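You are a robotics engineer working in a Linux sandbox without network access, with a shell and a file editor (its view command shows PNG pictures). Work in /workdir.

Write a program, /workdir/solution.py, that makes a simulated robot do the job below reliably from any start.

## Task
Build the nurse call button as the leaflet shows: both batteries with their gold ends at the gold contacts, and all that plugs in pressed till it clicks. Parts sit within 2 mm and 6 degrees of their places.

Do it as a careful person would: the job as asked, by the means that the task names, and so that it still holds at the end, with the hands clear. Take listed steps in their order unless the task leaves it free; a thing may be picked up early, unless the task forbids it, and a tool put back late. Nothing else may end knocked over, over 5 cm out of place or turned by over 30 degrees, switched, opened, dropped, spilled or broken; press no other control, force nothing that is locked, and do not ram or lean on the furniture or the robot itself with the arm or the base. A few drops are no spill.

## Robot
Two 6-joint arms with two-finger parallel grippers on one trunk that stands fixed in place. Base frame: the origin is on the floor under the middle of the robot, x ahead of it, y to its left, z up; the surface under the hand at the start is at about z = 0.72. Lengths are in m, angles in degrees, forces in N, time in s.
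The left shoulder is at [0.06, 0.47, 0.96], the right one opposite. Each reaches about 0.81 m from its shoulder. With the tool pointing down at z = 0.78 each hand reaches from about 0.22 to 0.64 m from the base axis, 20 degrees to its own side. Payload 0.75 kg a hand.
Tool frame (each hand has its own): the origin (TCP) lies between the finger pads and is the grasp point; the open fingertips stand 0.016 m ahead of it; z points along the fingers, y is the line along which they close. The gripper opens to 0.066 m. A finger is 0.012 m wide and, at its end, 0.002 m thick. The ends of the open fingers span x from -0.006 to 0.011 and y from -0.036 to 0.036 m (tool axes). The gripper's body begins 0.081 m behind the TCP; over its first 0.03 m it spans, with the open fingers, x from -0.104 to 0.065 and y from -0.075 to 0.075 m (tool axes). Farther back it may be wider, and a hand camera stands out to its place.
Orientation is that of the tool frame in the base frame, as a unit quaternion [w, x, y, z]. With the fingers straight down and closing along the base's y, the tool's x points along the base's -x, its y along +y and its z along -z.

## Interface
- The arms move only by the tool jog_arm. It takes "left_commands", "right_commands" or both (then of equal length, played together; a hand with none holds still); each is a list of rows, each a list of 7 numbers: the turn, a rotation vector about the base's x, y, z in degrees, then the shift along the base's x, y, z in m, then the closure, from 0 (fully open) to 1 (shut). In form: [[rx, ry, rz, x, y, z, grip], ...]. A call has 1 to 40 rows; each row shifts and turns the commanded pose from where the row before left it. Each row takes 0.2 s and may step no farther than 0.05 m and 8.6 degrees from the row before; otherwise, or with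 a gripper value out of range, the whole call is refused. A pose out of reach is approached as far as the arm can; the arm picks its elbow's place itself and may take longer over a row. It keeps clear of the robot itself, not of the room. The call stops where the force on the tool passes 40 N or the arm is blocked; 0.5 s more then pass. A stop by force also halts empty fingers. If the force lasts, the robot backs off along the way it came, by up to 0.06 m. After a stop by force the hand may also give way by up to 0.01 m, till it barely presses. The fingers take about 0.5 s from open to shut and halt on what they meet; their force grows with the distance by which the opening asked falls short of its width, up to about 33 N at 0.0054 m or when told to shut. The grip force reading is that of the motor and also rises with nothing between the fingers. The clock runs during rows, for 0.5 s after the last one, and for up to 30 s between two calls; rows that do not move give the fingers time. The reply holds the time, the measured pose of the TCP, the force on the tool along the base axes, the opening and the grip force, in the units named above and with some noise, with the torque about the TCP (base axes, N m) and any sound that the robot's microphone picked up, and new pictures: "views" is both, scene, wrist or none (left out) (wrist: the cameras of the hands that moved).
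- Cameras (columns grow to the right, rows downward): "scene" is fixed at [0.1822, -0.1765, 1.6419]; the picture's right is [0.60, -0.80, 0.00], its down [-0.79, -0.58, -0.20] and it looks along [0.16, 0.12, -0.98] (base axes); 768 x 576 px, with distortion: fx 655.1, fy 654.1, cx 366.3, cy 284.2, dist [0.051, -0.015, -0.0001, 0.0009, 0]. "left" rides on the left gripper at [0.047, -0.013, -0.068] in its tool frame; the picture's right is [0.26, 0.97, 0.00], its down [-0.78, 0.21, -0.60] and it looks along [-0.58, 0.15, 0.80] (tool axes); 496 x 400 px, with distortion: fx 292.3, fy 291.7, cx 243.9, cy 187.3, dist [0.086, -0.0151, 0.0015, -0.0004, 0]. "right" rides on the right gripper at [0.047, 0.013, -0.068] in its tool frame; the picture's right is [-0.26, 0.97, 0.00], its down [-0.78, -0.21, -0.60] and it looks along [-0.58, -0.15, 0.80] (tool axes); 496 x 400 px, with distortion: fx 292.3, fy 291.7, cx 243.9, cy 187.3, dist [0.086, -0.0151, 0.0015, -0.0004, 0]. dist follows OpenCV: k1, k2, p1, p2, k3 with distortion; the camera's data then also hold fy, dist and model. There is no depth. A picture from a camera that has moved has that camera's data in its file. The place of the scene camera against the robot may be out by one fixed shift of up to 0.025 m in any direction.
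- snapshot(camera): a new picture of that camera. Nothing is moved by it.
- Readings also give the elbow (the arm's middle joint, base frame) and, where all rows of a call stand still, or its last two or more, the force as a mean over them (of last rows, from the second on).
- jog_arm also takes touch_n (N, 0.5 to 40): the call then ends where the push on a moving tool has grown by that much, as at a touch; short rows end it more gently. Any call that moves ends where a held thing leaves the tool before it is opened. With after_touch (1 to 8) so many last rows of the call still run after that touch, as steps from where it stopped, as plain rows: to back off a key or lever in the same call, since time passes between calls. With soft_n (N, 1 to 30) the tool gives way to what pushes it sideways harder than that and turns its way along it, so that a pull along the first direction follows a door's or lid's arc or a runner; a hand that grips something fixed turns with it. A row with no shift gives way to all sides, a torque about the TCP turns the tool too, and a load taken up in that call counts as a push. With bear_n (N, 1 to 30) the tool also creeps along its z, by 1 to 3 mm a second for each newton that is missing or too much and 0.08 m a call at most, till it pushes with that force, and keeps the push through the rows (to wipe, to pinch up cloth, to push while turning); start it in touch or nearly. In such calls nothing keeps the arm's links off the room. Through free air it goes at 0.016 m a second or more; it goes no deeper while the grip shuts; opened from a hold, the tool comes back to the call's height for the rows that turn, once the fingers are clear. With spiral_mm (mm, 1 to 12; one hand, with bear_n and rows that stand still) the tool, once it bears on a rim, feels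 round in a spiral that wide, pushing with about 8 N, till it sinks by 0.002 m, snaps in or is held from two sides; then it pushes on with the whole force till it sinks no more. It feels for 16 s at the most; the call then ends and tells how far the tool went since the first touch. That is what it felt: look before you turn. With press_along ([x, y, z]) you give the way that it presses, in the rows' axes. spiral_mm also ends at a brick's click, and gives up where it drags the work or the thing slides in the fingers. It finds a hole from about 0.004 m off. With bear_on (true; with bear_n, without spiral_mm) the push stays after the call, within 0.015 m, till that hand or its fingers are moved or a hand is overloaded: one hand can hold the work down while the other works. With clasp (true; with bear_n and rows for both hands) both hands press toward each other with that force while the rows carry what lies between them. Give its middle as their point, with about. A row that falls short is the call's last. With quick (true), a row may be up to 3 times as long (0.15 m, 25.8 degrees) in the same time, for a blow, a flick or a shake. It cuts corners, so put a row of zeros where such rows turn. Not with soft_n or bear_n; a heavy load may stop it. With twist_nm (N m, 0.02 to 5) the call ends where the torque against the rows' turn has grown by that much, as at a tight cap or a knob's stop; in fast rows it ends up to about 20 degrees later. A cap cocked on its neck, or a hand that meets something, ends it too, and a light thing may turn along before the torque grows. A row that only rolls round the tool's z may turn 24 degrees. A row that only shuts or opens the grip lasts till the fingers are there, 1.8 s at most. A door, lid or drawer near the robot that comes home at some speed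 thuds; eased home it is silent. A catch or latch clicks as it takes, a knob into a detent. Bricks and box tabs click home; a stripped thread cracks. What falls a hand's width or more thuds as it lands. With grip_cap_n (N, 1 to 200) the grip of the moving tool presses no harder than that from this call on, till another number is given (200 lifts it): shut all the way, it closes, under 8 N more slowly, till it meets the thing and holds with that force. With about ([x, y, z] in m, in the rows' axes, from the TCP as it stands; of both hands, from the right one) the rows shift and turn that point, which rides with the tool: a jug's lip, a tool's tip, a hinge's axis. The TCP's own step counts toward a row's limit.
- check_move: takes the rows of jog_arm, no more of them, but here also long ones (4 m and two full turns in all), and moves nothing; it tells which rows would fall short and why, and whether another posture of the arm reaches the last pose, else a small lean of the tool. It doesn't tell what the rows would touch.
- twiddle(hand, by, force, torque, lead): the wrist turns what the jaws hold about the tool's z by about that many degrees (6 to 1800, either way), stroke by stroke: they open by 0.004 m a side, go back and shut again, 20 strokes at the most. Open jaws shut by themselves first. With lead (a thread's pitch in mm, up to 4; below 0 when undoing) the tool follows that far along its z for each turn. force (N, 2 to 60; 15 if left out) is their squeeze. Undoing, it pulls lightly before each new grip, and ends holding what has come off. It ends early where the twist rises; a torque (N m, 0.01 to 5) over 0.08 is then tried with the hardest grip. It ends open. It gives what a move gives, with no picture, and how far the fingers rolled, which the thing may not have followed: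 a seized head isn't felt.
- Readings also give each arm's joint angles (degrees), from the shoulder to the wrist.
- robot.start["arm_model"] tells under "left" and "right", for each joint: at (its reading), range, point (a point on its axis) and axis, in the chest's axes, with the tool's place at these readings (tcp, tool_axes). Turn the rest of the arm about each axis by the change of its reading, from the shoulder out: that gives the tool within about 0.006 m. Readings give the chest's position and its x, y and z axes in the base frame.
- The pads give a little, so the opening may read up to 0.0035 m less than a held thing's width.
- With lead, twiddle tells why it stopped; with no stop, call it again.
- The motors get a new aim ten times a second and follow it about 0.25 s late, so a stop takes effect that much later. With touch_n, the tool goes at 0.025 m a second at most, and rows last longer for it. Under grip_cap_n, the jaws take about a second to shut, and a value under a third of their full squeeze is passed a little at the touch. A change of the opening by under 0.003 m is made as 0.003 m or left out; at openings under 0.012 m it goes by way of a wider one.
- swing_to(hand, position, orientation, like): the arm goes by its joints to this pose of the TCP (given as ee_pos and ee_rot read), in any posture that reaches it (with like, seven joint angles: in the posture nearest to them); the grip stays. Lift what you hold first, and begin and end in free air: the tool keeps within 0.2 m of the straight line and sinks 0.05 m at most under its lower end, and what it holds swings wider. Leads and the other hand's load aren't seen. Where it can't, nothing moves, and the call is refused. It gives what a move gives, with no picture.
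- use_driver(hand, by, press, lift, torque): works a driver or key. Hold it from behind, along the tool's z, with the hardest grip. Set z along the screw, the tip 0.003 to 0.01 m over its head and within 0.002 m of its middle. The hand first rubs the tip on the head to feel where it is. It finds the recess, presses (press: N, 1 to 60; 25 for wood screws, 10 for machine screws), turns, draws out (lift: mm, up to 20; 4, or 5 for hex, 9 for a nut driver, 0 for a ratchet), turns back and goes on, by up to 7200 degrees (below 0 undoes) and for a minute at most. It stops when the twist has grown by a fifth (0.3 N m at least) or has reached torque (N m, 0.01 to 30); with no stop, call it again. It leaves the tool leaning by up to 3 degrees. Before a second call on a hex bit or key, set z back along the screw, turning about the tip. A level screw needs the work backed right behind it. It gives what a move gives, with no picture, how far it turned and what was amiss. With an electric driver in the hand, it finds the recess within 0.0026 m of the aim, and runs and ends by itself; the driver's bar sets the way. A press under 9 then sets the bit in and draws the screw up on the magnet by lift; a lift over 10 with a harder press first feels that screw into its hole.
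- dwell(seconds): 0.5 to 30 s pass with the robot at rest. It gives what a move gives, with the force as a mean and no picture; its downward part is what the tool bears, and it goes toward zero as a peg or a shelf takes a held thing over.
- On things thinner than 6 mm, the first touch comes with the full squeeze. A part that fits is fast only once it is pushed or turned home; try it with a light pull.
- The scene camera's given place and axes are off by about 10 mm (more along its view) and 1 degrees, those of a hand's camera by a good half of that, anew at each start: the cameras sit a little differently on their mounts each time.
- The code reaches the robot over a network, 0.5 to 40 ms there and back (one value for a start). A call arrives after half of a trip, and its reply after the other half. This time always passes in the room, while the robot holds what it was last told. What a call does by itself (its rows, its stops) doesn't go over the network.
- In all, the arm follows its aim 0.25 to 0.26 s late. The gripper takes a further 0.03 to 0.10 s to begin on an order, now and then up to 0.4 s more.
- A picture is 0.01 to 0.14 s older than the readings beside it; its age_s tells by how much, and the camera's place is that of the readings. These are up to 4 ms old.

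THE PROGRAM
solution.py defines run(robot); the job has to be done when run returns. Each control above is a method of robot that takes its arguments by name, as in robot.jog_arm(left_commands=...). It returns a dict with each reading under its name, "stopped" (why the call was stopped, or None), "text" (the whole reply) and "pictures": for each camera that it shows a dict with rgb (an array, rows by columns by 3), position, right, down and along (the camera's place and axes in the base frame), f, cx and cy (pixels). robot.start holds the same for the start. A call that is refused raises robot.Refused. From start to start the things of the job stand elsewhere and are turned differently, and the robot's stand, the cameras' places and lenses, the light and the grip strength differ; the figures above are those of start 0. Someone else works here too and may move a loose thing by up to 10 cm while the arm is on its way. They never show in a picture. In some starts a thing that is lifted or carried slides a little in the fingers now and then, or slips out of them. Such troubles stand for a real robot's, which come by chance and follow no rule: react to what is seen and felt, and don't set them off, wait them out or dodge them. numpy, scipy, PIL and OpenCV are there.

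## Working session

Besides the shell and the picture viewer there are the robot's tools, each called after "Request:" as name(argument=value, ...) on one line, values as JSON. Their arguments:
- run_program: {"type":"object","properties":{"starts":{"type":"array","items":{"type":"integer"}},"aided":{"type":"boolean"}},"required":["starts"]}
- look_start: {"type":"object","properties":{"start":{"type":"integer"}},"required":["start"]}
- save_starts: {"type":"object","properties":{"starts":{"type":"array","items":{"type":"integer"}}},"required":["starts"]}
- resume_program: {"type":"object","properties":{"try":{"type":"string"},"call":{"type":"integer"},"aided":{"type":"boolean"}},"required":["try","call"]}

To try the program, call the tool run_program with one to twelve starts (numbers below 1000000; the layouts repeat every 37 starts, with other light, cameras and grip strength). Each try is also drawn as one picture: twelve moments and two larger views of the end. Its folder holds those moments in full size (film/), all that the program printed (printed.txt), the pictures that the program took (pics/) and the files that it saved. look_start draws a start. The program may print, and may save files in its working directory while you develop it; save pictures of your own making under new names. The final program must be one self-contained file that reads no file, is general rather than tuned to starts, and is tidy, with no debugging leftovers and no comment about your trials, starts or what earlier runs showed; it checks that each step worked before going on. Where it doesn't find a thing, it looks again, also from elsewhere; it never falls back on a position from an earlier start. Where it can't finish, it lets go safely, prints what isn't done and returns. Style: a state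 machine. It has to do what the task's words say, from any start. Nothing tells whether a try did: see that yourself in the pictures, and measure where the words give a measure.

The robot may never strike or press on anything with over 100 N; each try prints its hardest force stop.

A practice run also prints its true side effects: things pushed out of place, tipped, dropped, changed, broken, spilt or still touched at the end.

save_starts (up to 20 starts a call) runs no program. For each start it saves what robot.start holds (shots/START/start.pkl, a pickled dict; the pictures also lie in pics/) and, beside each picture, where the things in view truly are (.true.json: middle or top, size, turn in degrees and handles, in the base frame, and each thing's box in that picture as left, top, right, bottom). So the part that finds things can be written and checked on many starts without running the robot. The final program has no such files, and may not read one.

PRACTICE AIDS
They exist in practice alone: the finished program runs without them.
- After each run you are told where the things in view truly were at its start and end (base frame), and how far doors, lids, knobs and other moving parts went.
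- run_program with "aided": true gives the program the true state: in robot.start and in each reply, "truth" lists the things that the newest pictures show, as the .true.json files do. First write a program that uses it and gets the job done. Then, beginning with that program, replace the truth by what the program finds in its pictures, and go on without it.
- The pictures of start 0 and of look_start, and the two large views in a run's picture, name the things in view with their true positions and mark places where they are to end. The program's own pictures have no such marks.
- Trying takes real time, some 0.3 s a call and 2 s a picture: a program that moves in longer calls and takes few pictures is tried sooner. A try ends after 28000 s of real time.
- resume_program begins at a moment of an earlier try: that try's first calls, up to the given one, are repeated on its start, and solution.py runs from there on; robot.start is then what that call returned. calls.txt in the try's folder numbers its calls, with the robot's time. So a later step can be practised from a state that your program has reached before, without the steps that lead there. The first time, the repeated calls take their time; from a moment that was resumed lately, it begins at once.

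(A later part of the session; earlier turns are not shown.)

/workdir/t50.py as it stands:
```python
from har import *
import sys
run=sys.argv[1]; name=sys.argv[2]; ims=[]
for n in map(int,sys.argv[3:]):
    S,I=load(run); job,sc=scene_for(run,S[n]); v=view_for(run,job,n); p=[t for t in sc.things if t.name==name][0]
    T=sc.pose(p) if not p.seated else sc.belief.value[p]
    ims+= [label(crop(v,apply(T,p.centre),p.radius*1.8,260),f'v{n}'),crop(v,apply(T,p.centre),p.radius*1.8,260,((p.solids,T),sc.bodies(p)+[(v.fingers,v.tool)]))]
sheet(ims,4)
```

```bash
cd /workdir && cat src/c_models.py src/g_parts.py src/h_scene.py
```

```text
# ---------------------------------------------------------------- the things of the job
# The work board's frame lies on its top under the middle of the nest: x runs toward the battery end, y toward the
# leaflet, z up. Each part's frame lies under the middle of its foot. Sizes are in mm.

PLATE, BOARD_TOP, COVER_TOP = 5.0, 2.0, 27.0
TABLE_HEIGHT, MAT_THICKNESS = 0.72, 9.0
MAT = [box("purple", 0, -50, (-MAT_THICKNESS, 0), 580, 270),
       box("table", 0, 540, (-40, -MAT_THICKNESS), 2000, 1500, MUTE), box("grey", 0, 0, (-740, -729), 5000, 5000, MUTE),
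       box("purple", 0, 0, (0, 3), 182, 70, MUTE),
       box("purple", -185, 35, (0, 8), 70, 26, MUTE),
       *[box("purple", 165, y, (0, 4), 10, 3, MUTE) for y in (-43, -27, 27, 43)]]
MAT_BERTH = [box("purple", 0, -50, (-MAT_THICKNESS, 0), 585, 275)]
LEAFLET = [Solid(BOX, "white", (0, 0, 124), (420, 3, 326), turn=rot_x(-36 * DEG))]
LEAFLET_PLACE = np.array([0, 187, 0]) * MM
# The room that the hands keep out of: the leaflet with a margin, its stand, and the wall behind.
KEEP_OUT = [Solid(BOX, "white", (0, 0, 124) + rot_x(-36 * DEG) @ (0, 88, 0), (432, 200, 350), turn=rot_x(-36 * DEG)),
            box("white", 0, 280, (-10, 800), 3000, 400)]


def back_solids():
    solids = [box("white", 0, 0, (PLATE - 0.6, PLATE - 0.3), 170, 58)]
    for y in (-12, 12):
        solids += [disc("white", x, y, (PLATE, 10), 8, MUTE) for x in (-73, 15)]
        solids.append(box("white", -29, y, (PLATE, 10), 8, 8, MUTE))
    solids += [disc("white", x, 12, (PLATE, 16), 3.6, MUTE) for x in (-73, 15)]
    solids += [box("white", x, y, (PLATE, 11), 8, 3, MUTE) for x in (-78, 78) for y in (-24, 24)]
    for y in (-12.5, 12.5):
        solids.append(box("black", 53, y, (PLATE, 9.3), 39.7, 9.7))
        solids += [box("white", x, y, (9.3, 9.4), length, width) for x, length, width in
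                   ((46.5, 6, 1.6), (59, 6, 1.6), (59, 1.6, 6))]
        solids += [box("black", x, y + side * 8.95, (PLATE, 16.3), 5.6, 2.8) for x in (38, 68) for side in (-1, 1)]
        solids.append(box("gold", 80.2, y, (PLATE, 20.1), 2.4, 10))
        solids.append(box("grey", 25.8, y, (PLATE, 20.1), 2.4, 10, MUTE))
    return solids


def board_solids():
    top = BOARD_TOP
    post, ink = (top, top + 6), (top, top + 0.01)
    return [box("green", 0, 0, (0, top), 100, 36),
            *[disc("hole", x, 12, (top, top + 0.05), 4.6) for x in (-44, 44)],
            disc("gold", -35, 0, post, 5, MUTE), disc("white", -35, 0, ink, 15, DRAWN),
            disc("gold", -11, 0, post, 7, MUTE), disc("white", -11, 0, ink, 18, DRAWN),
            box("gold", 17, 0, post, 6, 6, MUTE), box("white", 17, 0, ink, 16, 16, DRAWN),
            box("gold", 40.5, -5, post, 4, 12, MUTE), box("white", 40.5, -5, ink, 14, 24, DRAWN)]


def rod(colour, x, diameter):
    return Solid(CYLINDER, colour, ((x[0] + x[1]) / 2, 0, 0), (diameter, diameter, x[1] - x[0]), turn=rot_y(90 * DEG))


BACK, BOARD = back_solids(), board_solids()
LAMP = [disc("white", 0, 0, (0, 10), 12.7), dome("cream", 10.2, 4, 8.3), disc("hole", 0, 0, (-0.05, 0), 6.5)]
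LAMP_IN_HAND = [disc("white", 0, 0, (0, 10), 12.7, SHINY), dome("cream", 10.2, 4, 8.3, MUTE)]
BUZZER = [disc("glossy", 0, 0, (0, 11.7), 15.7), disc("grey", 0, 0, (11.7, 11.75), 2.8)]
SWITCH = [box("blue", 0, 0, (0, 11), 14, 14), disc("black", 0, 0, (11, 13.7), 6.3)]
RADIO = [box("grey", 0, 0, (0, 12), 12, 20, SHINY)]
BATTERY = [rod("blue", (-25, 10.1), 13.8), rod("gold", (10.1, 25), 13.8)]
COVER = [box("white", 0, 0, (0, COVER_TOP - 0.7), 170, 57.7),
         disc("hole", -12, 0, (COVER_TOP - 2.4, COVER_TOP), 24.5, HOLLOW),
         disc("hole", -64.4, 0, (COVER_TOP - 2.4, COVER_TOP), 12.1, HOLLOW)]
LENS = [disc("red", 0, 0, (0, 5.4), 12), disc("red", 0, 0, (5.4, 13.9), 17.75), dome("red", 13.9, 3.1, 17.65)]
KEY = [disc("orange", 0, 0, (0, 6.8), 22.6), disc("orange", 0, 0, (6.8, 15.3), 35.55), dome("orange", 15.3, 1.7, 35.45)]


# ---------------------------------------------------------------- the hand, in its tool frame

WIDEST = 0.066
FINGERTIP = np.array([3.5, 0, 16]) * MM
FINGER_SECTIONS = np.array([  # z; x from, to; y from, to beyond half the opening
    (16, -1.5, 8.45, -0.08, 1.57), (-14, -12.2, 14.5, 2.9, 14.8), (-56, -28, 33, 6.5, 30)])
HAND_BODY = [box("black", -4, 0, (-108, -75), 52, 150, MUTE), box("black", -78, 0, (-135, -86), 50, 50, MUTE),
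             box("black", 52, 0, (-92, -64), 28, 52, MUTE), box("black", 0, 0, (-250, -115), 75, 85, MUTE)]
HAND_BOUNDS = [box("black", 2.5, 0, (0, 16), 17, 72), box("black", -19.5, 0, (-111, -81), 169, 150)]

# The robot's own platform, in the base frame: the hands must keep ahead of it or above it.
PLATFORM_FRONT, PLATFORM_TOP = 0.178, 0.872
PLATFORM = [box("grey", -30, 0, (780, 855), 400, 1200, MUTE)]


def finger_solids(opening):
    solids = []
    for side in (-1, 1):
        for k, style in enumerate((PLAIN, MUTE)):
            corners = [(section[1 + i], side * (opening / MM / 2 + section[3 + j]), section[0])
                       for i in (0, 1) for j in (0, 1) for section in FINGER_SECTIONS[k:k + 2]]
            solids.append(wedge("black", np.array(corners), style))
    return solids


# ---------------------------------------------------------------- the parts, their places and how to hold them

class Grip:
    """A way to hold a part: the tool's pose in the part's frame, its fingertips `depth` beyond `point` (mm)."""

    def __init__(self, width, point, turn, depth, cost):
        self.tool = pose(np.array(point) * MM - turn @ (FINGERTIP - UP * depth * MM), turn)
        self.width, self.cost = width * MM, cost


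def grips(width, point, yaws=(0,), lean=171, depth=0.0, cost=0.0, least=0):
    """Grips that close across the part's side, leaning from `least` to `lean` degrees from its axis."""
    return [Grip(width, point, rot_z(yaw * DEG) @ rot_y(pitch * DEG) @ DOWN, max(depth, 2 * abs(np.sin(pitch * DEG))), cost)
            for yaw in yaws for pitch in range(-lean, lean + 1, 9) if abs(pitch) >= least]


def side_grips(width, height, yaws=(0,), depth=0.0):
    """Grips about the middle of an upright part's side, and higher ones for a leaning hand that is short of room."""
    return grips(width, (0, 0, height), yaws, depth=depth) + grips(width, (0, 0, height + 2), yaws, 54, cost=3, least=18)


def end_grips(height, yaws=(0,)):
    """Grips that close on the part's top and foot."""
    return [Grip(height, (0, 0, height / 2), rot_z(yaw * DEG) @ rot_x(roll * DEG) @ DOWN, depth, cost)
            for yaw in yaws for roll in (-90, 90) for depth, cost in ((2, 1.5), (0.5, 5))]


def presses(part, x):
    """The tool's poses, in the part's frame, that set the lowest edges of both fingertips on its top at x."""
    top = 1 - cast([(part.solids, pose())], np.array([x, part.straddle / 2, 1]), -UP[None])[0][0]
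    return np.array([pose((x, 0, top), rot_z(yaw * DEG) @ rot_y(pitch * DEG) @ DOWN)
                     @ pose((3.5 * MM * np.clip(pitch / 12, -1, 1), 0, 0) - FINGERTIP)
                     for yaw in range(0, 360, 15) for pitch in range(-54, 55, 9)])


def turns(count, rot=rot_z):
    return np.array([pose(turn=rot(2 * np.pi * k / count)) for k in range(count)])


def tilted_turns(angles, alike):
    """For each angle, the turns that tilt a part by it and that differ by more than the part's `alike` turns."""
    known = np.zeros((0, 9))
    for angle in angles:
        fresh = []
        for R in (spin @ rot(angle * DEG) for rot in (rot_x, rot_y) for spin in turns(24)[:, :3, :3]):
            if not len(known) or (known @ R.ravel()).max() < 1 + 2 * np.cos(8 * DEG):
                fresh.append(R)
                known = np.vstack([known, (R @ alike[..., :3, :3]).reshape(-1, 9)])
        yield angle, fresh


class Thing:
    """Something on the table. A part has its place in a host, the turns that leave it the same and its grips, and:

    entry     how far above its place it first meets the host, and from where on it stands there by itself (mm)
    clicks    whether it clicks in
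    topples   whether it may lie otherwise than upright
    rolls     by how many degrees the jaws may stand askew to its flat sides
    straddle  how far apart the fingertips are that press it home (mm)
    in_hand   its solids as they show between the fingers
    lends     the grips by which its host can be taken once it is in
    """

    def __init__(self, name, solids, host=None, place=(0, 0, 0), alike=turns(1), holds=(), entry=(0, 0), clicks=True,
                 topples=True, rolls=(), straddle=8, in_hand=None, lends=()):
        self.name, self.solids, self.host, self.alike, self.grips = name, solids, host, alike, holds
        self.place, (self.entry, self.steady) = pose(np.array(place) * MM), np.array(entry) * MM
        self.clicks, self.topples, self.rolls = clicks, topples, rolls
        self.straddle, self.in_hand, self.lends = straddle * MM, in_hand or solids, lends
        self.points = skin(solids, 4 * MM) if holds else skin(solids[:1], 40 * MM)
        self.centre = (self.points.min(0) + self.points.max(0)) / 2
        self.radius = norm(self.points - self.centre).max()
        self.paints = sorted({solid.paint for solid in solids[:2] if solid.style in (PLAIN, SHINY)} - {PAINT["hole"]})
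        self.shiny = solids[0].style == SHINY
        self.known = self.sure = self.sought = self.seated = self.clicked = self.doubted = False
        self.flat, self.holder, self.leads, self.ruled_out, self.unseen, self.setbacks = True, None, [], [], 1.0, 0


def job_things():
    """The work board, the leaflet, the back, and the parts in the leaflet's order."""
    top, on_post = BOARD_TOP, (6, 4.3)
    mat = Thing("work board", MAT)
    back = Thing("back", BACK, mat)
    board_grips = [grip for x in (-24, -12, 0, 12, 24) for grip in grips(36, (x, 0, 1), (0, 180), 45, 3, (x / 25) ** 2)]
    board_grips += grips(7, (-11, 0, 5), range(0, 360, 15), lean=45, depth=1, cost=2)
    board_grips += grips(6, (17, 0, 5), range(0, 360, 90), 45, 1, 2.5)
    board_grips += grips(12, (40.5, -5, 5), (0, 180), 45, 1, 4)
    board = Thing("circuit board", BOARD, back, (-29, 0, 10), turns(1), board_grips, (6, 3), clicks=False, topples=False, rolls=(4,))
    cover_grips = [grip for x in range(-54, 55, 18) for grip in grips(58, (x, 0, 19), (0, 180), 45, 2, (x / 25) ** 2)]
    cover = Thing("cover", COVER, back, (0, 0, PLATE), turns(1), cover_grips, (16, 4.5), topples=False, rolls=(5, 9))
    battery_grips = grips(14, (0, 0, 0), (0, 180), 72, 2) + grips(50, (0, 0, 0), (90, 270), 0, 3, 2)
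    battery_grips += [grip for x in (-12, 0, 12) for grip in grips(14, (x, 0, 2), (0, 180), 54, cost=3 + abs(x) / 6, least=27)]
    return [
        mat, Thing("leaflet", LEAFLET, mat), back, board,
        Thing("buzzer", BUZZER, board, (-11, 0, top), turns(24), side_grips(16, 6) + end_grips(12), on_post,
              lends=grips(16, (-11, 0, top + 6), range(0, 360, 15), lean=45, cost=2)),
        Thing("lamp", LAMP, board, (-35, 0, top), turns(24), side_grips(13, 5) + end_grips(14), on_post,
              straddle=4.5, in_hand=LAMP_IN_HAND),
        Thing("radio", RADIO, board, (40.5, -5, top), turns(2),
              side_grips(20, 6) + side_grips(12, 6, (90,)) + end_grips(12, range(0, 180, 15)), on_post, rolls=(5, 9)),
        Thing("switch", SWITCH, board, (17, 0, top), turns(4),
              side_grips(14, 5.5) + end_grips(14, range(0, 90, 15)), on_post, rolls=(5, 9)),
        *[Thing("battery", BATTERY, back, (53, y, 16), turns(36, rot_x), battery_grips, (11.5, 4.5), topples=False, straddle=4.5)
          for y in (12.5, -12.5)],
        cover,
        Thing("lens", LENS, cover, (-64.3, 0, COVER_TOP - 5), turns(24), side_grips(18, 10, depth=0.5) + end_grips(17), (5, 3.3)),
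        Thing("key", KEY, cover, (-12, 0, COVER_TOP - 5), turns(24), side_grips(36, 11, depth=0.5) + end_grips(17), (5, 3.3))]


# ---------------------------------------------------------------- keeping track of the scene

class Scene:
    """Where the things are. A loose thing's pose is kept in the base frame, a held one's in its hand's, and one
    that is fast in its host goes with the host."""

    def __init__(self, rig):
        self.rig, self.belief = rig, rig.belief
        self.things = job_things()
        self.mat, self.leaflet, self.back, *self.parts = self.things
        self.leaflet.place = pose(LEAFLET_PLACE)

    def fast(self, thing):
        return thing is self.leaflet or thing.seated and thing.clicks

    def pose(self, thing):
        if self.fast(thing):
            return self.seat(thing)
        return thing.holder.tool() @ self.belief.value[thing] if thing.holder else self.belief.value[thing]

    def keys(self, thing):
        return self.keys(thing.host) if self.fast(thing) else [thing] + (thing.holder.keys[:-1] if thing.holder else [])

    def seat(self, part):
        return self.pose(part.host) @ part.place

    def centre(self, thing):
        return apply(self.pose(thing), thing.centre)

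    def loose(self):
        return [part for part in self.parts if not part.seated and not part.holder]

    def bodies(self, *without):
        return [(t.solids, self.pose(t)) for t in self.things if t.known and t not in without] + [(PLATFORM, pose())]

    def obstacles(self, *without):
        return self.bodies(self.leaflet, *without) + [(KEEP_OUT, self.pose(self.leaflet)), (MAT_BERTH, self.pose(self.mat))]

    def begin(self, mat):
        self.belief.define(self.mat, lambda: mat, [], spread((16, 16, 3), (0.1, 0.1, 1.5)))
        self.mat.known = self.leaflet.known = True
        self.put(self.back, mat, spread((0.7, 0.7, 0.1), (0.1, 0.1, 0.5)))

    def put(self, thing, T, noise, on=None):
        """Takes the thing to lie at T, as surely as `noise` says against the thing `on` which it rests."""
        on = on or self.mat
        local = inv(self.pose(on)) @ T
        self.let_go(thing)
        self.belief.define(thing, lambda: self.pose(on) @ local, self.keys(on), noise)
        thing.known = True

    def take(self, arm, part, grip):
        """The part is now between the fingers, which have centred it and more or less turned it to face them."""
        self.belief.define(part, lambda: inv(arm.tool()) @ self.pose(part), arm.keys[:-1] + [part], 0)
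        tips = grip.tool @ pose(FINGERTIP)
        held = self.belief.value[part] @ tips
        step = gap(pose(FINGERTIP), held) * (0, 1, 0, 0.6, 0, 1)
        self.belief.value[part] = nudge(held, step) @ inv(tips)
        self.belief.loosen(part, spread(0, (step[3] / DEG, 0, 0)))
        part.holder, arm.held = arm, part
        self.slide(part, 1)

    def slide(self, part, amount):
        """Allows for the held part having slid or turned between the fingers, by about `amount` millimetres."""
        H = self.belief.value[part]
        lever = np.eye(6)
        lever[:3, 3:] = np.cross(np.eye(3), H[:3, 3] - FINGERTIP).T
        self.belief.loosen(part, lever @ spread((0.8, 0.25, 1), (0.3, 0.7, 0.4)) @ lever.T * amount ** 2)

    def let_go(self, part):
        if part.holder:
            self.belief.define(part, lambda: self.pose(part), self.keys(part), 0)
            part.holder.held = part.holder = None

    def jostle(self):
        """Allows for the work having shifted under a push."""
        for thing in (self.mat, self.back, self.parts[0]):
            if thing.known and not thing.holder:
                self.belief.loosen(thing, spread((0.8, 0.8, 0.03), (0.02, 0.02, 0.25)))

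    def view(self, arm, picture=None):
        view = View(picture or self.rig.call("snapshot", camera=arm.side)["pictures"][arm.side])
        view.arm, view.camera = arm, arm.camera()
        view.fingers = finger_solids(arm.gap)
        if arm.calibrations < 3 and arm.opening == WIDEST:
            arm.calibrations += self.calibrate(view)
        view.hide([(view.fingers, arm.tool())])
        return view

    def look(self, arm, tries=3):
        """A new picture, tied to the work board, the back and the circuit board on it."""
        view = self.view(arm)
        marks = [self.mat, self.back] + [part for part in self.parts if part.seated and not part.topples and part.radius > 0.04]
        fits = [self.track(view, thing, tries) for thing in marks]
        for thing, result in zip(marks, fits):
            thing.doubted |= not thing.clicks and result.expected >= 60 and result.support < 0.3
        view.tied = any(result.good for result in fits)
        view.local = inv(self.pose(self.mat)) @ view.camera
        return view

    def survey(self, arm, tries=4):
        """The same, made ready for finding parts by their colours."""
        view = self.look(arm, tries)
        arm.purple = view.read_colours(self.bodies(), arm.purple)
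        return view

    def measure(self, view, solids, others, locate, keys, tries, least, floor=0.15):
        """Fits solids to the picture, whose pose `locate` gives from the keys, and learns from it if they are there."""
        arm = view.arm
        camera = view.camera = arm.camera()
        frame, H = self.belief.linearise(lambda: camera @ inv(arm.camera()) @ locate(), {*arm.keys, *keys})
        doubt = H @ self.belief.cov @ H.T + spread(floor, 0.15)
        prior = np.linalg.inv(doubt)
        points = apply(frame @ solids[0].frame, CUBE * solids[0].half)
        draws = np.random.default_rng(0).multivariate_normal(np.zeros(6), doubt, max(tries, 8))
        blur = np.median([norm(view.project(apply(nudge(frame, d) @ inv(frame), points)) - view.project(points))
                          for d in draws])
        reaches = [reach for reach in (24, 14, 8) if reach < 4 * blur + 1] + [5, 3, 2]
        best = Fit(frame)
        for k in range(tries):
            result = fit(view, solids, others, frame, prior, reaches, start=nudge(frame, 1.5 * draws[k] * (k > 0)))
            best = max(best, result, key=lambda option: option.merit)
            if k >= blur - 4 and (best.support > 0.8 or not best.expected):
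                break
        step = gap(best.frame, frame)
        best.surprise = np.sqrt(step @ prior @ step)
        plain = best.support > 0.75 and best.found > 50
        enough = best.support >= (least if best.surprise < 2 else max(least, 0.5)) and best.found >= 10
        best.good = enough and (best.surprise < 6 or plain)
        if best.good:
            if best.surprise > 4:
                self.belief.doubt(H, step, prior)
            pull = best.information @ step + (prior @ step if best.surprise <= 4 else 0)
            self.belief.update(H, best.information, pull, spread(floor, 0.15))
            view.camera = arm.camera()
        return best

    def track(self, view, thing, tries=6, least=0.5):
        solids = thing.in_hand if thing.holder else thing.solids
        solids, own, floor = (MAT + BACK[:1], self.back, 0.8) if thing is self.mat else (solids, thing, 0.15)
        others = self.bodies(thing, own) + [(view.fingers, view.arm.tool())]
        return self.measure(view, solids, others, lambda: self.pose(thing), self.keys(thing), tries, least, floor)

    def calibrate(self, view):
        """Finds how the camera sits on its hand from the outlines of the open fingers."""
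        arm = view.arm
        backdrop = [([box("table", 0, 0, (300, 310), 3000, 3000)], arm.camera())]
        return self.measure(view, view.fingers, backdrop, arm.tool, [], tries=40, least=0.75).good
```

```bash
cd /workdir && export OMP_NUM_THREADS=1 OPENBLAS_NUM_THREADS=1; python t50.py 043_start45 switch 50 52 51 58; cat src/d_view.py
```

```text
# ---------------------------------------------------------------- pictures and fitting shapes to them

class View:
    """One picture with its lens, the camera's pose as best known, and what the fingers hide."""

    def __init__(self, picture):
        self.rgb = np.asarray(picture["rgb"])[..., :3].astype(np.float32)
        self.height, self.width = self.rgb.shape[:2]
        self.focal = np.array([picture["f"], picture.get("fy", picture["f"])])
        self.centre = np.array([picture["cx"], picture["cy"]])
        self.lens = np.array(picture.get("dist", np.zeros(5)), float)
        axes = np.array([picture["right"], picture["down"], picture["along"]]).T
        self.read = pose(picture["position"], Rotation.from_matrix(axes).as_matrix())
        self.camera = self.read
        self.hidden = np.zeros((self.height, self.width), np.uint8)

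    def project(self, points, camera=None):
        p = apply(inv(self.camera if camera is None else camera), points)
        x, y = np.moveaxis(np.clip(p[..., :2] / np.maximum(p[..., 2:], 1e-4), -1.6, 1.6), -1, 0)
        k1, k2, p1, p2 = self.lens[:4]
        r = x * x + y * y
        radial = 1 + k1 * r + k2 * r * r
        bent = (x * radial + 2 * p1 * x * y + p2 * (r + 2 * x * x), y * radial + p1 * (r + 2 * y * y) + 2 * p2 * x * y)
        return np.stack(bent, -1) * self.focal + self.centre

    def rays(self, pixels):
        K = np.array([[self.focal[0], 0, self.centre[0]], [0, self.focal[1], self.centre[1]], [0, 0, 1]])
        flat = cv2.undistortPoints(np.asarray(pixels, float).reshape(-1, 1, 2), K, self.lens)[:, 0]
        return unit(np.c_[flat, np.ones(len(flat))]) @ self.camera[:3, :3].T

    def shows(self, pixels, margin=2):
        u, v = np.moveaxis(np.rint(pixels).astype(int), -1, 0)
        inside = (u >= margin) & (u < self.width - margin) & (v >= margin) & (v < self.height - margin)
        return inside & (self.hidden[np.clip(v, 0, self.height - 1), np.clip(u, 0, self.width - 1)] == 0)

    def sample(self, pixels, image=None):
        image = self.rgb if image is None else image
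        return cv2.remap(image, pixels.astype(np.float32), None, cv2.INTER_LINEAR, borderMode=cv2.BORDER_REPLICATE)

    def sees(self, points, bodies, margin=8):
        """Which of the points lie in the picture with nothing before them."""
        ways = points - self.camera[:3, 3]
        clear = cast(bodies, self.camera[:3, 3], unit(ways))[0] > norm(ways) - 3 * MM
        return clear & (ways @ self.camera[:3, 2] > 0) & self.shows(self.project(points), margin)

    def render(self, bodies):
        """Every second pixel of every second row: where it is, and the point and the paint that it should show."""
        pixels = np.stack(np.meshgrid(np.arange(0.5, self.width, 2), np.arange(0.5, self.height, 2)), -1)
        rays, shape = self.rays(pixels), pixels.shape[:2]
        depth, paint, _ = cast(bodies, self.camera[:3, 3], rays)
        return pixels, (self.camera[:3, 3] + rays * np.minimum(depth, 9)[:, None]).reshape(*shape, 3), paint.reshape(shape)

    def hide(self, bodies):
        met = (self.render(bodies)[2] >= 0).astype(np.uint8)
        self.hidden = cv2.dilate(cv2.resize(met, (self.width, self.height)), np.ones((7, 7)))

    def read_colours(self, bodies, purple):
        """Rates how unlike each paint each pixel is, from 0 to 1. The light is taken from the work board, whose tint
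        is returned (`purple` where too little of it shows); work board and table are matched patch by patch."""
        pixels, points, paint = self.render(bodies)
        tint = tints(self.rgb)
        small, near = self.sample(pixels, tint), self.shows(pixels) & (norm(points - self.camera[:3, 3]) < 0.5)
        grounds = [cv2.erode((near & (paint == k)).astype(np.uint8), np.ones((3, 3))) > 0 for k in range(2)]
        if grounds[0].sum() > 2000:
            purple = np.median(small[grounds[0]], 0)
        grain, tint, small = (1.5 / np.exp(tint[..., 0])) ** 2, tint - purple, small - purple
        window = (int(0.035 * self.focal[0] / max(self.camera[2, 3] - TABLE_HEIGHT, 0.1)),) * 2
        self.unlike = np.zeros((len(TINTS), self.height, self.width), np.float32)
        for k, (dark, bright, *chroma) in enumerate(TINTS):
            usual, width = np.array(chroma[::2]), np.array(chroma[1::2])
            if k < 2:
                weight = (grounds[k] & (norm((small[..., 1:] - usual) / width) < (3, 6)[k])).astype(np.float32)
                shift = cv2.blur((small[..., 1:] - usual) * weight[..., None], window) / (cv2.blur(weight, window) + 0.005)[..., None]
                usual = usual + cv2.resize(shift, (self.width, self.height))
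            off = ((tint[..., 1:] - usual) ** 2 / (width ** 2 + grain[..., None])).sum(2)
            off += ((tint[..., 0] - np.clip(tint[..., 0], dark, bright)) / 0.2) ** 2
            self.unlike[k] = np.minimum(off / 10, 1)
        return purple

    def evidence(self, pixels, behind):
        """How much these pixels speak for each paint, from -1 to 1, against the paints expected `behind`."""
        u, v = np.moveaxis(np.rint(pixels).astype(int), -1, 0)
        u, v = np.clip(u, 0, self.width - 1), np.clip(v, 0, self.height - 1)
        unlike = self.unlike[:, v, u]
        return (np.minimum(unlike[:2].min(0), self.unlike[behind, v, u]) - unlike) * self.shows(pixels, 0)


class Edges:
    """Where the targets' outlines should show: points, picture normals and the colour step along each normal."""

    def __init__(self, view, targets, others, spacing):
        eye = view.camera[:3, 3]
        found = [np.zeros((0, 9))]
        for solids, T in targets:
            for number, solid in enumerate(solids):
                if solid.style != MUTE:
                    frame = T @ solid.frame
                    far = max(norm(frame[:3, 3] - eye), 0.07)
                    p, t = outline(solid, apply(inv(T), eye), spacing * far / view.focal[0])
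                    found.append(np.c_[apply(frame, p * solid.half), unit(t * solid.half) @ frame[:3, :3].T,
                                       np.tile((solid.paint, solid.style, number), (len(p), 1))])
        found = np.vstack(found)
        found = found[view.shows(view.project(found[:, :3]), 4) & ((found[:, :3] - eye) @ view.camera[:3, 2] > 0.02)]
        X, tangent, (own, style, number) = found[:, :3], found[:, 3:6], found[:, 6:].astype(int).T
        ray, far = unit(X - eye), norm(X - eye)
        across = unit(np.cross(ray, tangent)) / view.focal[0] * np.where(style == DRAWN, 2, 1.2)[:, None]
        depth, paint, _ = cast(targets + others, eye, unit(np.vstack([ray - across, ray + across])))
        depth, paint = depth.reshape(2, -1), paint.reshape(2, -1)
        keep = (depth.max(0) > far - np.where(style == HOLLOW, 9, 1.5) * MM) & (depth.min(0) < far + 4 * MM)
        keep &= (paint >= 0).all(0) & (norm(np.cross(ray, tangent)) > 0.25)
        keep &= np.where(style == DRAWN, paint[0] == paint[1],
                         (paint == own).any(0) & ((paint[0] != paint[1]) | (style == SHINY)))
        step = LOG_COLOUR[np.where(style == DRAWN, own, paint[1])] - LOG_COLOUR[paint[0]]
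        outward = np.where(style == DRAWN, 0, np.sign(depth[1].clip(0, 9) - depth[0].clip(0, 9)))
        self.points, self.step, self.style, self.solid = X[keep], step[keep], style[keep], number[keep]
        self.outward = (outward * (paint[0] != paint[1]))[keep]
        self.pixels = view.project(self.points)
        normal = unit(view.project(self.points + 1e-4 * tangent[keep]) - self.pixels)[:, ::-1] * (1, -1)
        beside = view.project(self.points + 0.1 * across[keep]) - self.pixels
        self.normals = normal * np.sign((normal * beside).sum(1))[:, None]

    def search(self, view, reach):
        """Looks along each normal for the expected step or line; returns its offset in pixels and its strength."""
        k = 2 if reach <= 6 else 1
        offsets = np.arange(-reach - 3, reach + 3.01, 1 / k)
        line = self.pixels[:, None] + offsets[:, None] * self.normals[:, None]
        drawn, shiny = (self.style == DRAWN)[:, None], (self.style == SHINY)[:, None]
        side = (self.normals[:, ::-1] * (1, -1) * np.where(shiny, 1.5, 0.7))[:, None]
        strips = np.array([view.sample(line + side * step) for step in range(-2, 3)])
        profile = strips.mean(0)
        logs = np.log(profile + 12)
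        weight = self.step - 0.6 * self.step.mean(1, keepdims=True)
        weight /= np.maximum((weight * self.step).sum(1, keepdims=True), 0.04)
        level = (logs * weight[:, None]).sum(2)
        ridge = level - np.maximum(np.roll(level, 2 * k, 1), np.roll(level, -2 * k, 1))
        rise = np.where(drawn, ridge, np.roll(level, -k, 1) - np.roll(level, k, 1))
        along = norm(np.log((strips[3] + strips[4] + 24) / (strips[0] + strips[1] + 24)))
        contrast = 2.4 * norm(np.roll(logs, -k, 1) - np.roll(logs, k, 1)) - 1.2 * along - 0.03
        rise = np.where(shiny, np.minimum(contrast, 0.8), np.minimum(rise, 1.5))
        rise[~view.shows(line, 0) | (np.abs(offsets) > reach)] = 0
        best = np.argmax(rise * (1 - 0.5 * (offsets / (reach + 1)) ** 2), 1)
        best = np.clip(best, 3 * k, len(offsets) - 1 - 3 * k)
        rows = np.arange(len(best))
        near = best[:, None] + np.arange(-2 * k, 2 * k + 1)
        colours = profile[rows[:, None], near]
        slope = (np.diff(colours, axis=1) * unit(colours[:, -1] - colours[:, 0])[:, None]).sum(2)
        bright = (colours[:, 1:] + colours[:, :-1]).sum(2)
        peak = np.where(drawn, bright - bright.min(1, keepdims=True), slope)
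        peak = np.maximum(peak - 0.4 * peak.max(1, keepdims=True), 0) + 1e-9
        return (peak * (offsets[near][:, 1:] - 0.5 / k)).sum(1) / peak.sum(1), rise[rows, best]


class Fit:
    """A fitted frame and what the picture alone says of it, rated by how strong the edge is at each expected point
    and by how many pixels it misses that point."""

    def __init__(self, frame, information=np.zeros((6, 6)), strengths=np.zeros(0), misses=np.zeros(0)):
        self.frame, self.information = frame, information
        self.agreement = (np.clip((strengths - 0.08) / 0.15, 0, 1) * (2.5 * np.exp(-(misses / 1.2) ** 2) - 1) - 0.5).sum()
        strengths = strengths * (np.abs(misses) < 1.2)
        self.found, self.expected = int((strengths > 0.15).sum()), len(strengths)
        self.support = self.found / max(self.expected, 1)
        self.merit = np.minimum(strengths, 0.7).sum() * self.support + 1e-6 * self.expected


def fit(view, solids, others, frame, prior, reaches=(5, 3, 2), spacing=3.0, start=None):
    """Moves the solids' frame until their edges meet the picture's.

    `prior` is the information matrix that ties the frame to where it was; the search begins at `start`. A seventh
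    unknown takes up how much blur swells or shrinks the whole outline.
    """
    current = frame if start is None else start
    tie = np.diag(np.full(7, 1 / 0.2 ** 2))
    tie[:6, :6] = prior
    for reach in reaches:
        edges = Edges(view, [(solids, current)], others, spacing)
        X = edges.points
        if len(X) < 8:
            return Fit(current)
        offset, strength = edges.search(view, reach)
        pull = ((view.project(X + 1e-5 * np.eye(3)[:, None]) - edges.pixels) * edges.normals).sum(2).T / 1e-5
        J = np.c_[pull, np.cross(X - current[:3, 3], pull), edges.outward]
        trust = np.clip((strength - 0.08) / 0.25, 0, 1) / (0.5 ** 2 * max(1, len(X) / 40))
        away, change = np.r_[gap(current, frame), 0], np.zeros(7)
        for scale in np.geomspace(reach * 1.2, max(0.8, reach * 0.25), 6):
            weight = trust / (1 + ((offset - J @ change) / scale) ** 2) ** 2
            H = (J.T * weight) @ J
            change = np.linalg.solve(H + tie, J.T @ (weight * offset) - tie @ away)
        current = nudge(current, change[:6])
    information = H[:6, :6] - np.outer(H[6, :6], H[6, :6]) / (H[6, 6] + tie[6, 6])
    return Fit(current, information, strength, offset - J @ change)


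def spread(shift, turn):
    """The covariance of independent errors: shifts in mm and turns in degrees, one or three of each."""
    return np.diag(np.r_[np.ones(3) * shift * MM, np.ones(3) * turn * DEG] ** 2)


def tints(rgb):
    """Each pixel's brightness, red against green, and blue against yellow, as logarithms."""
    mix = np.array([[1 / 3, 1 / 3, 1 / 3], [1, -1, 0], [-0.5, -0.5, 1]], np.float32)
    return np.log(cv2.GaussianBlur(rgb, (0, 0), 0.8) + 4) @ mix.T
```

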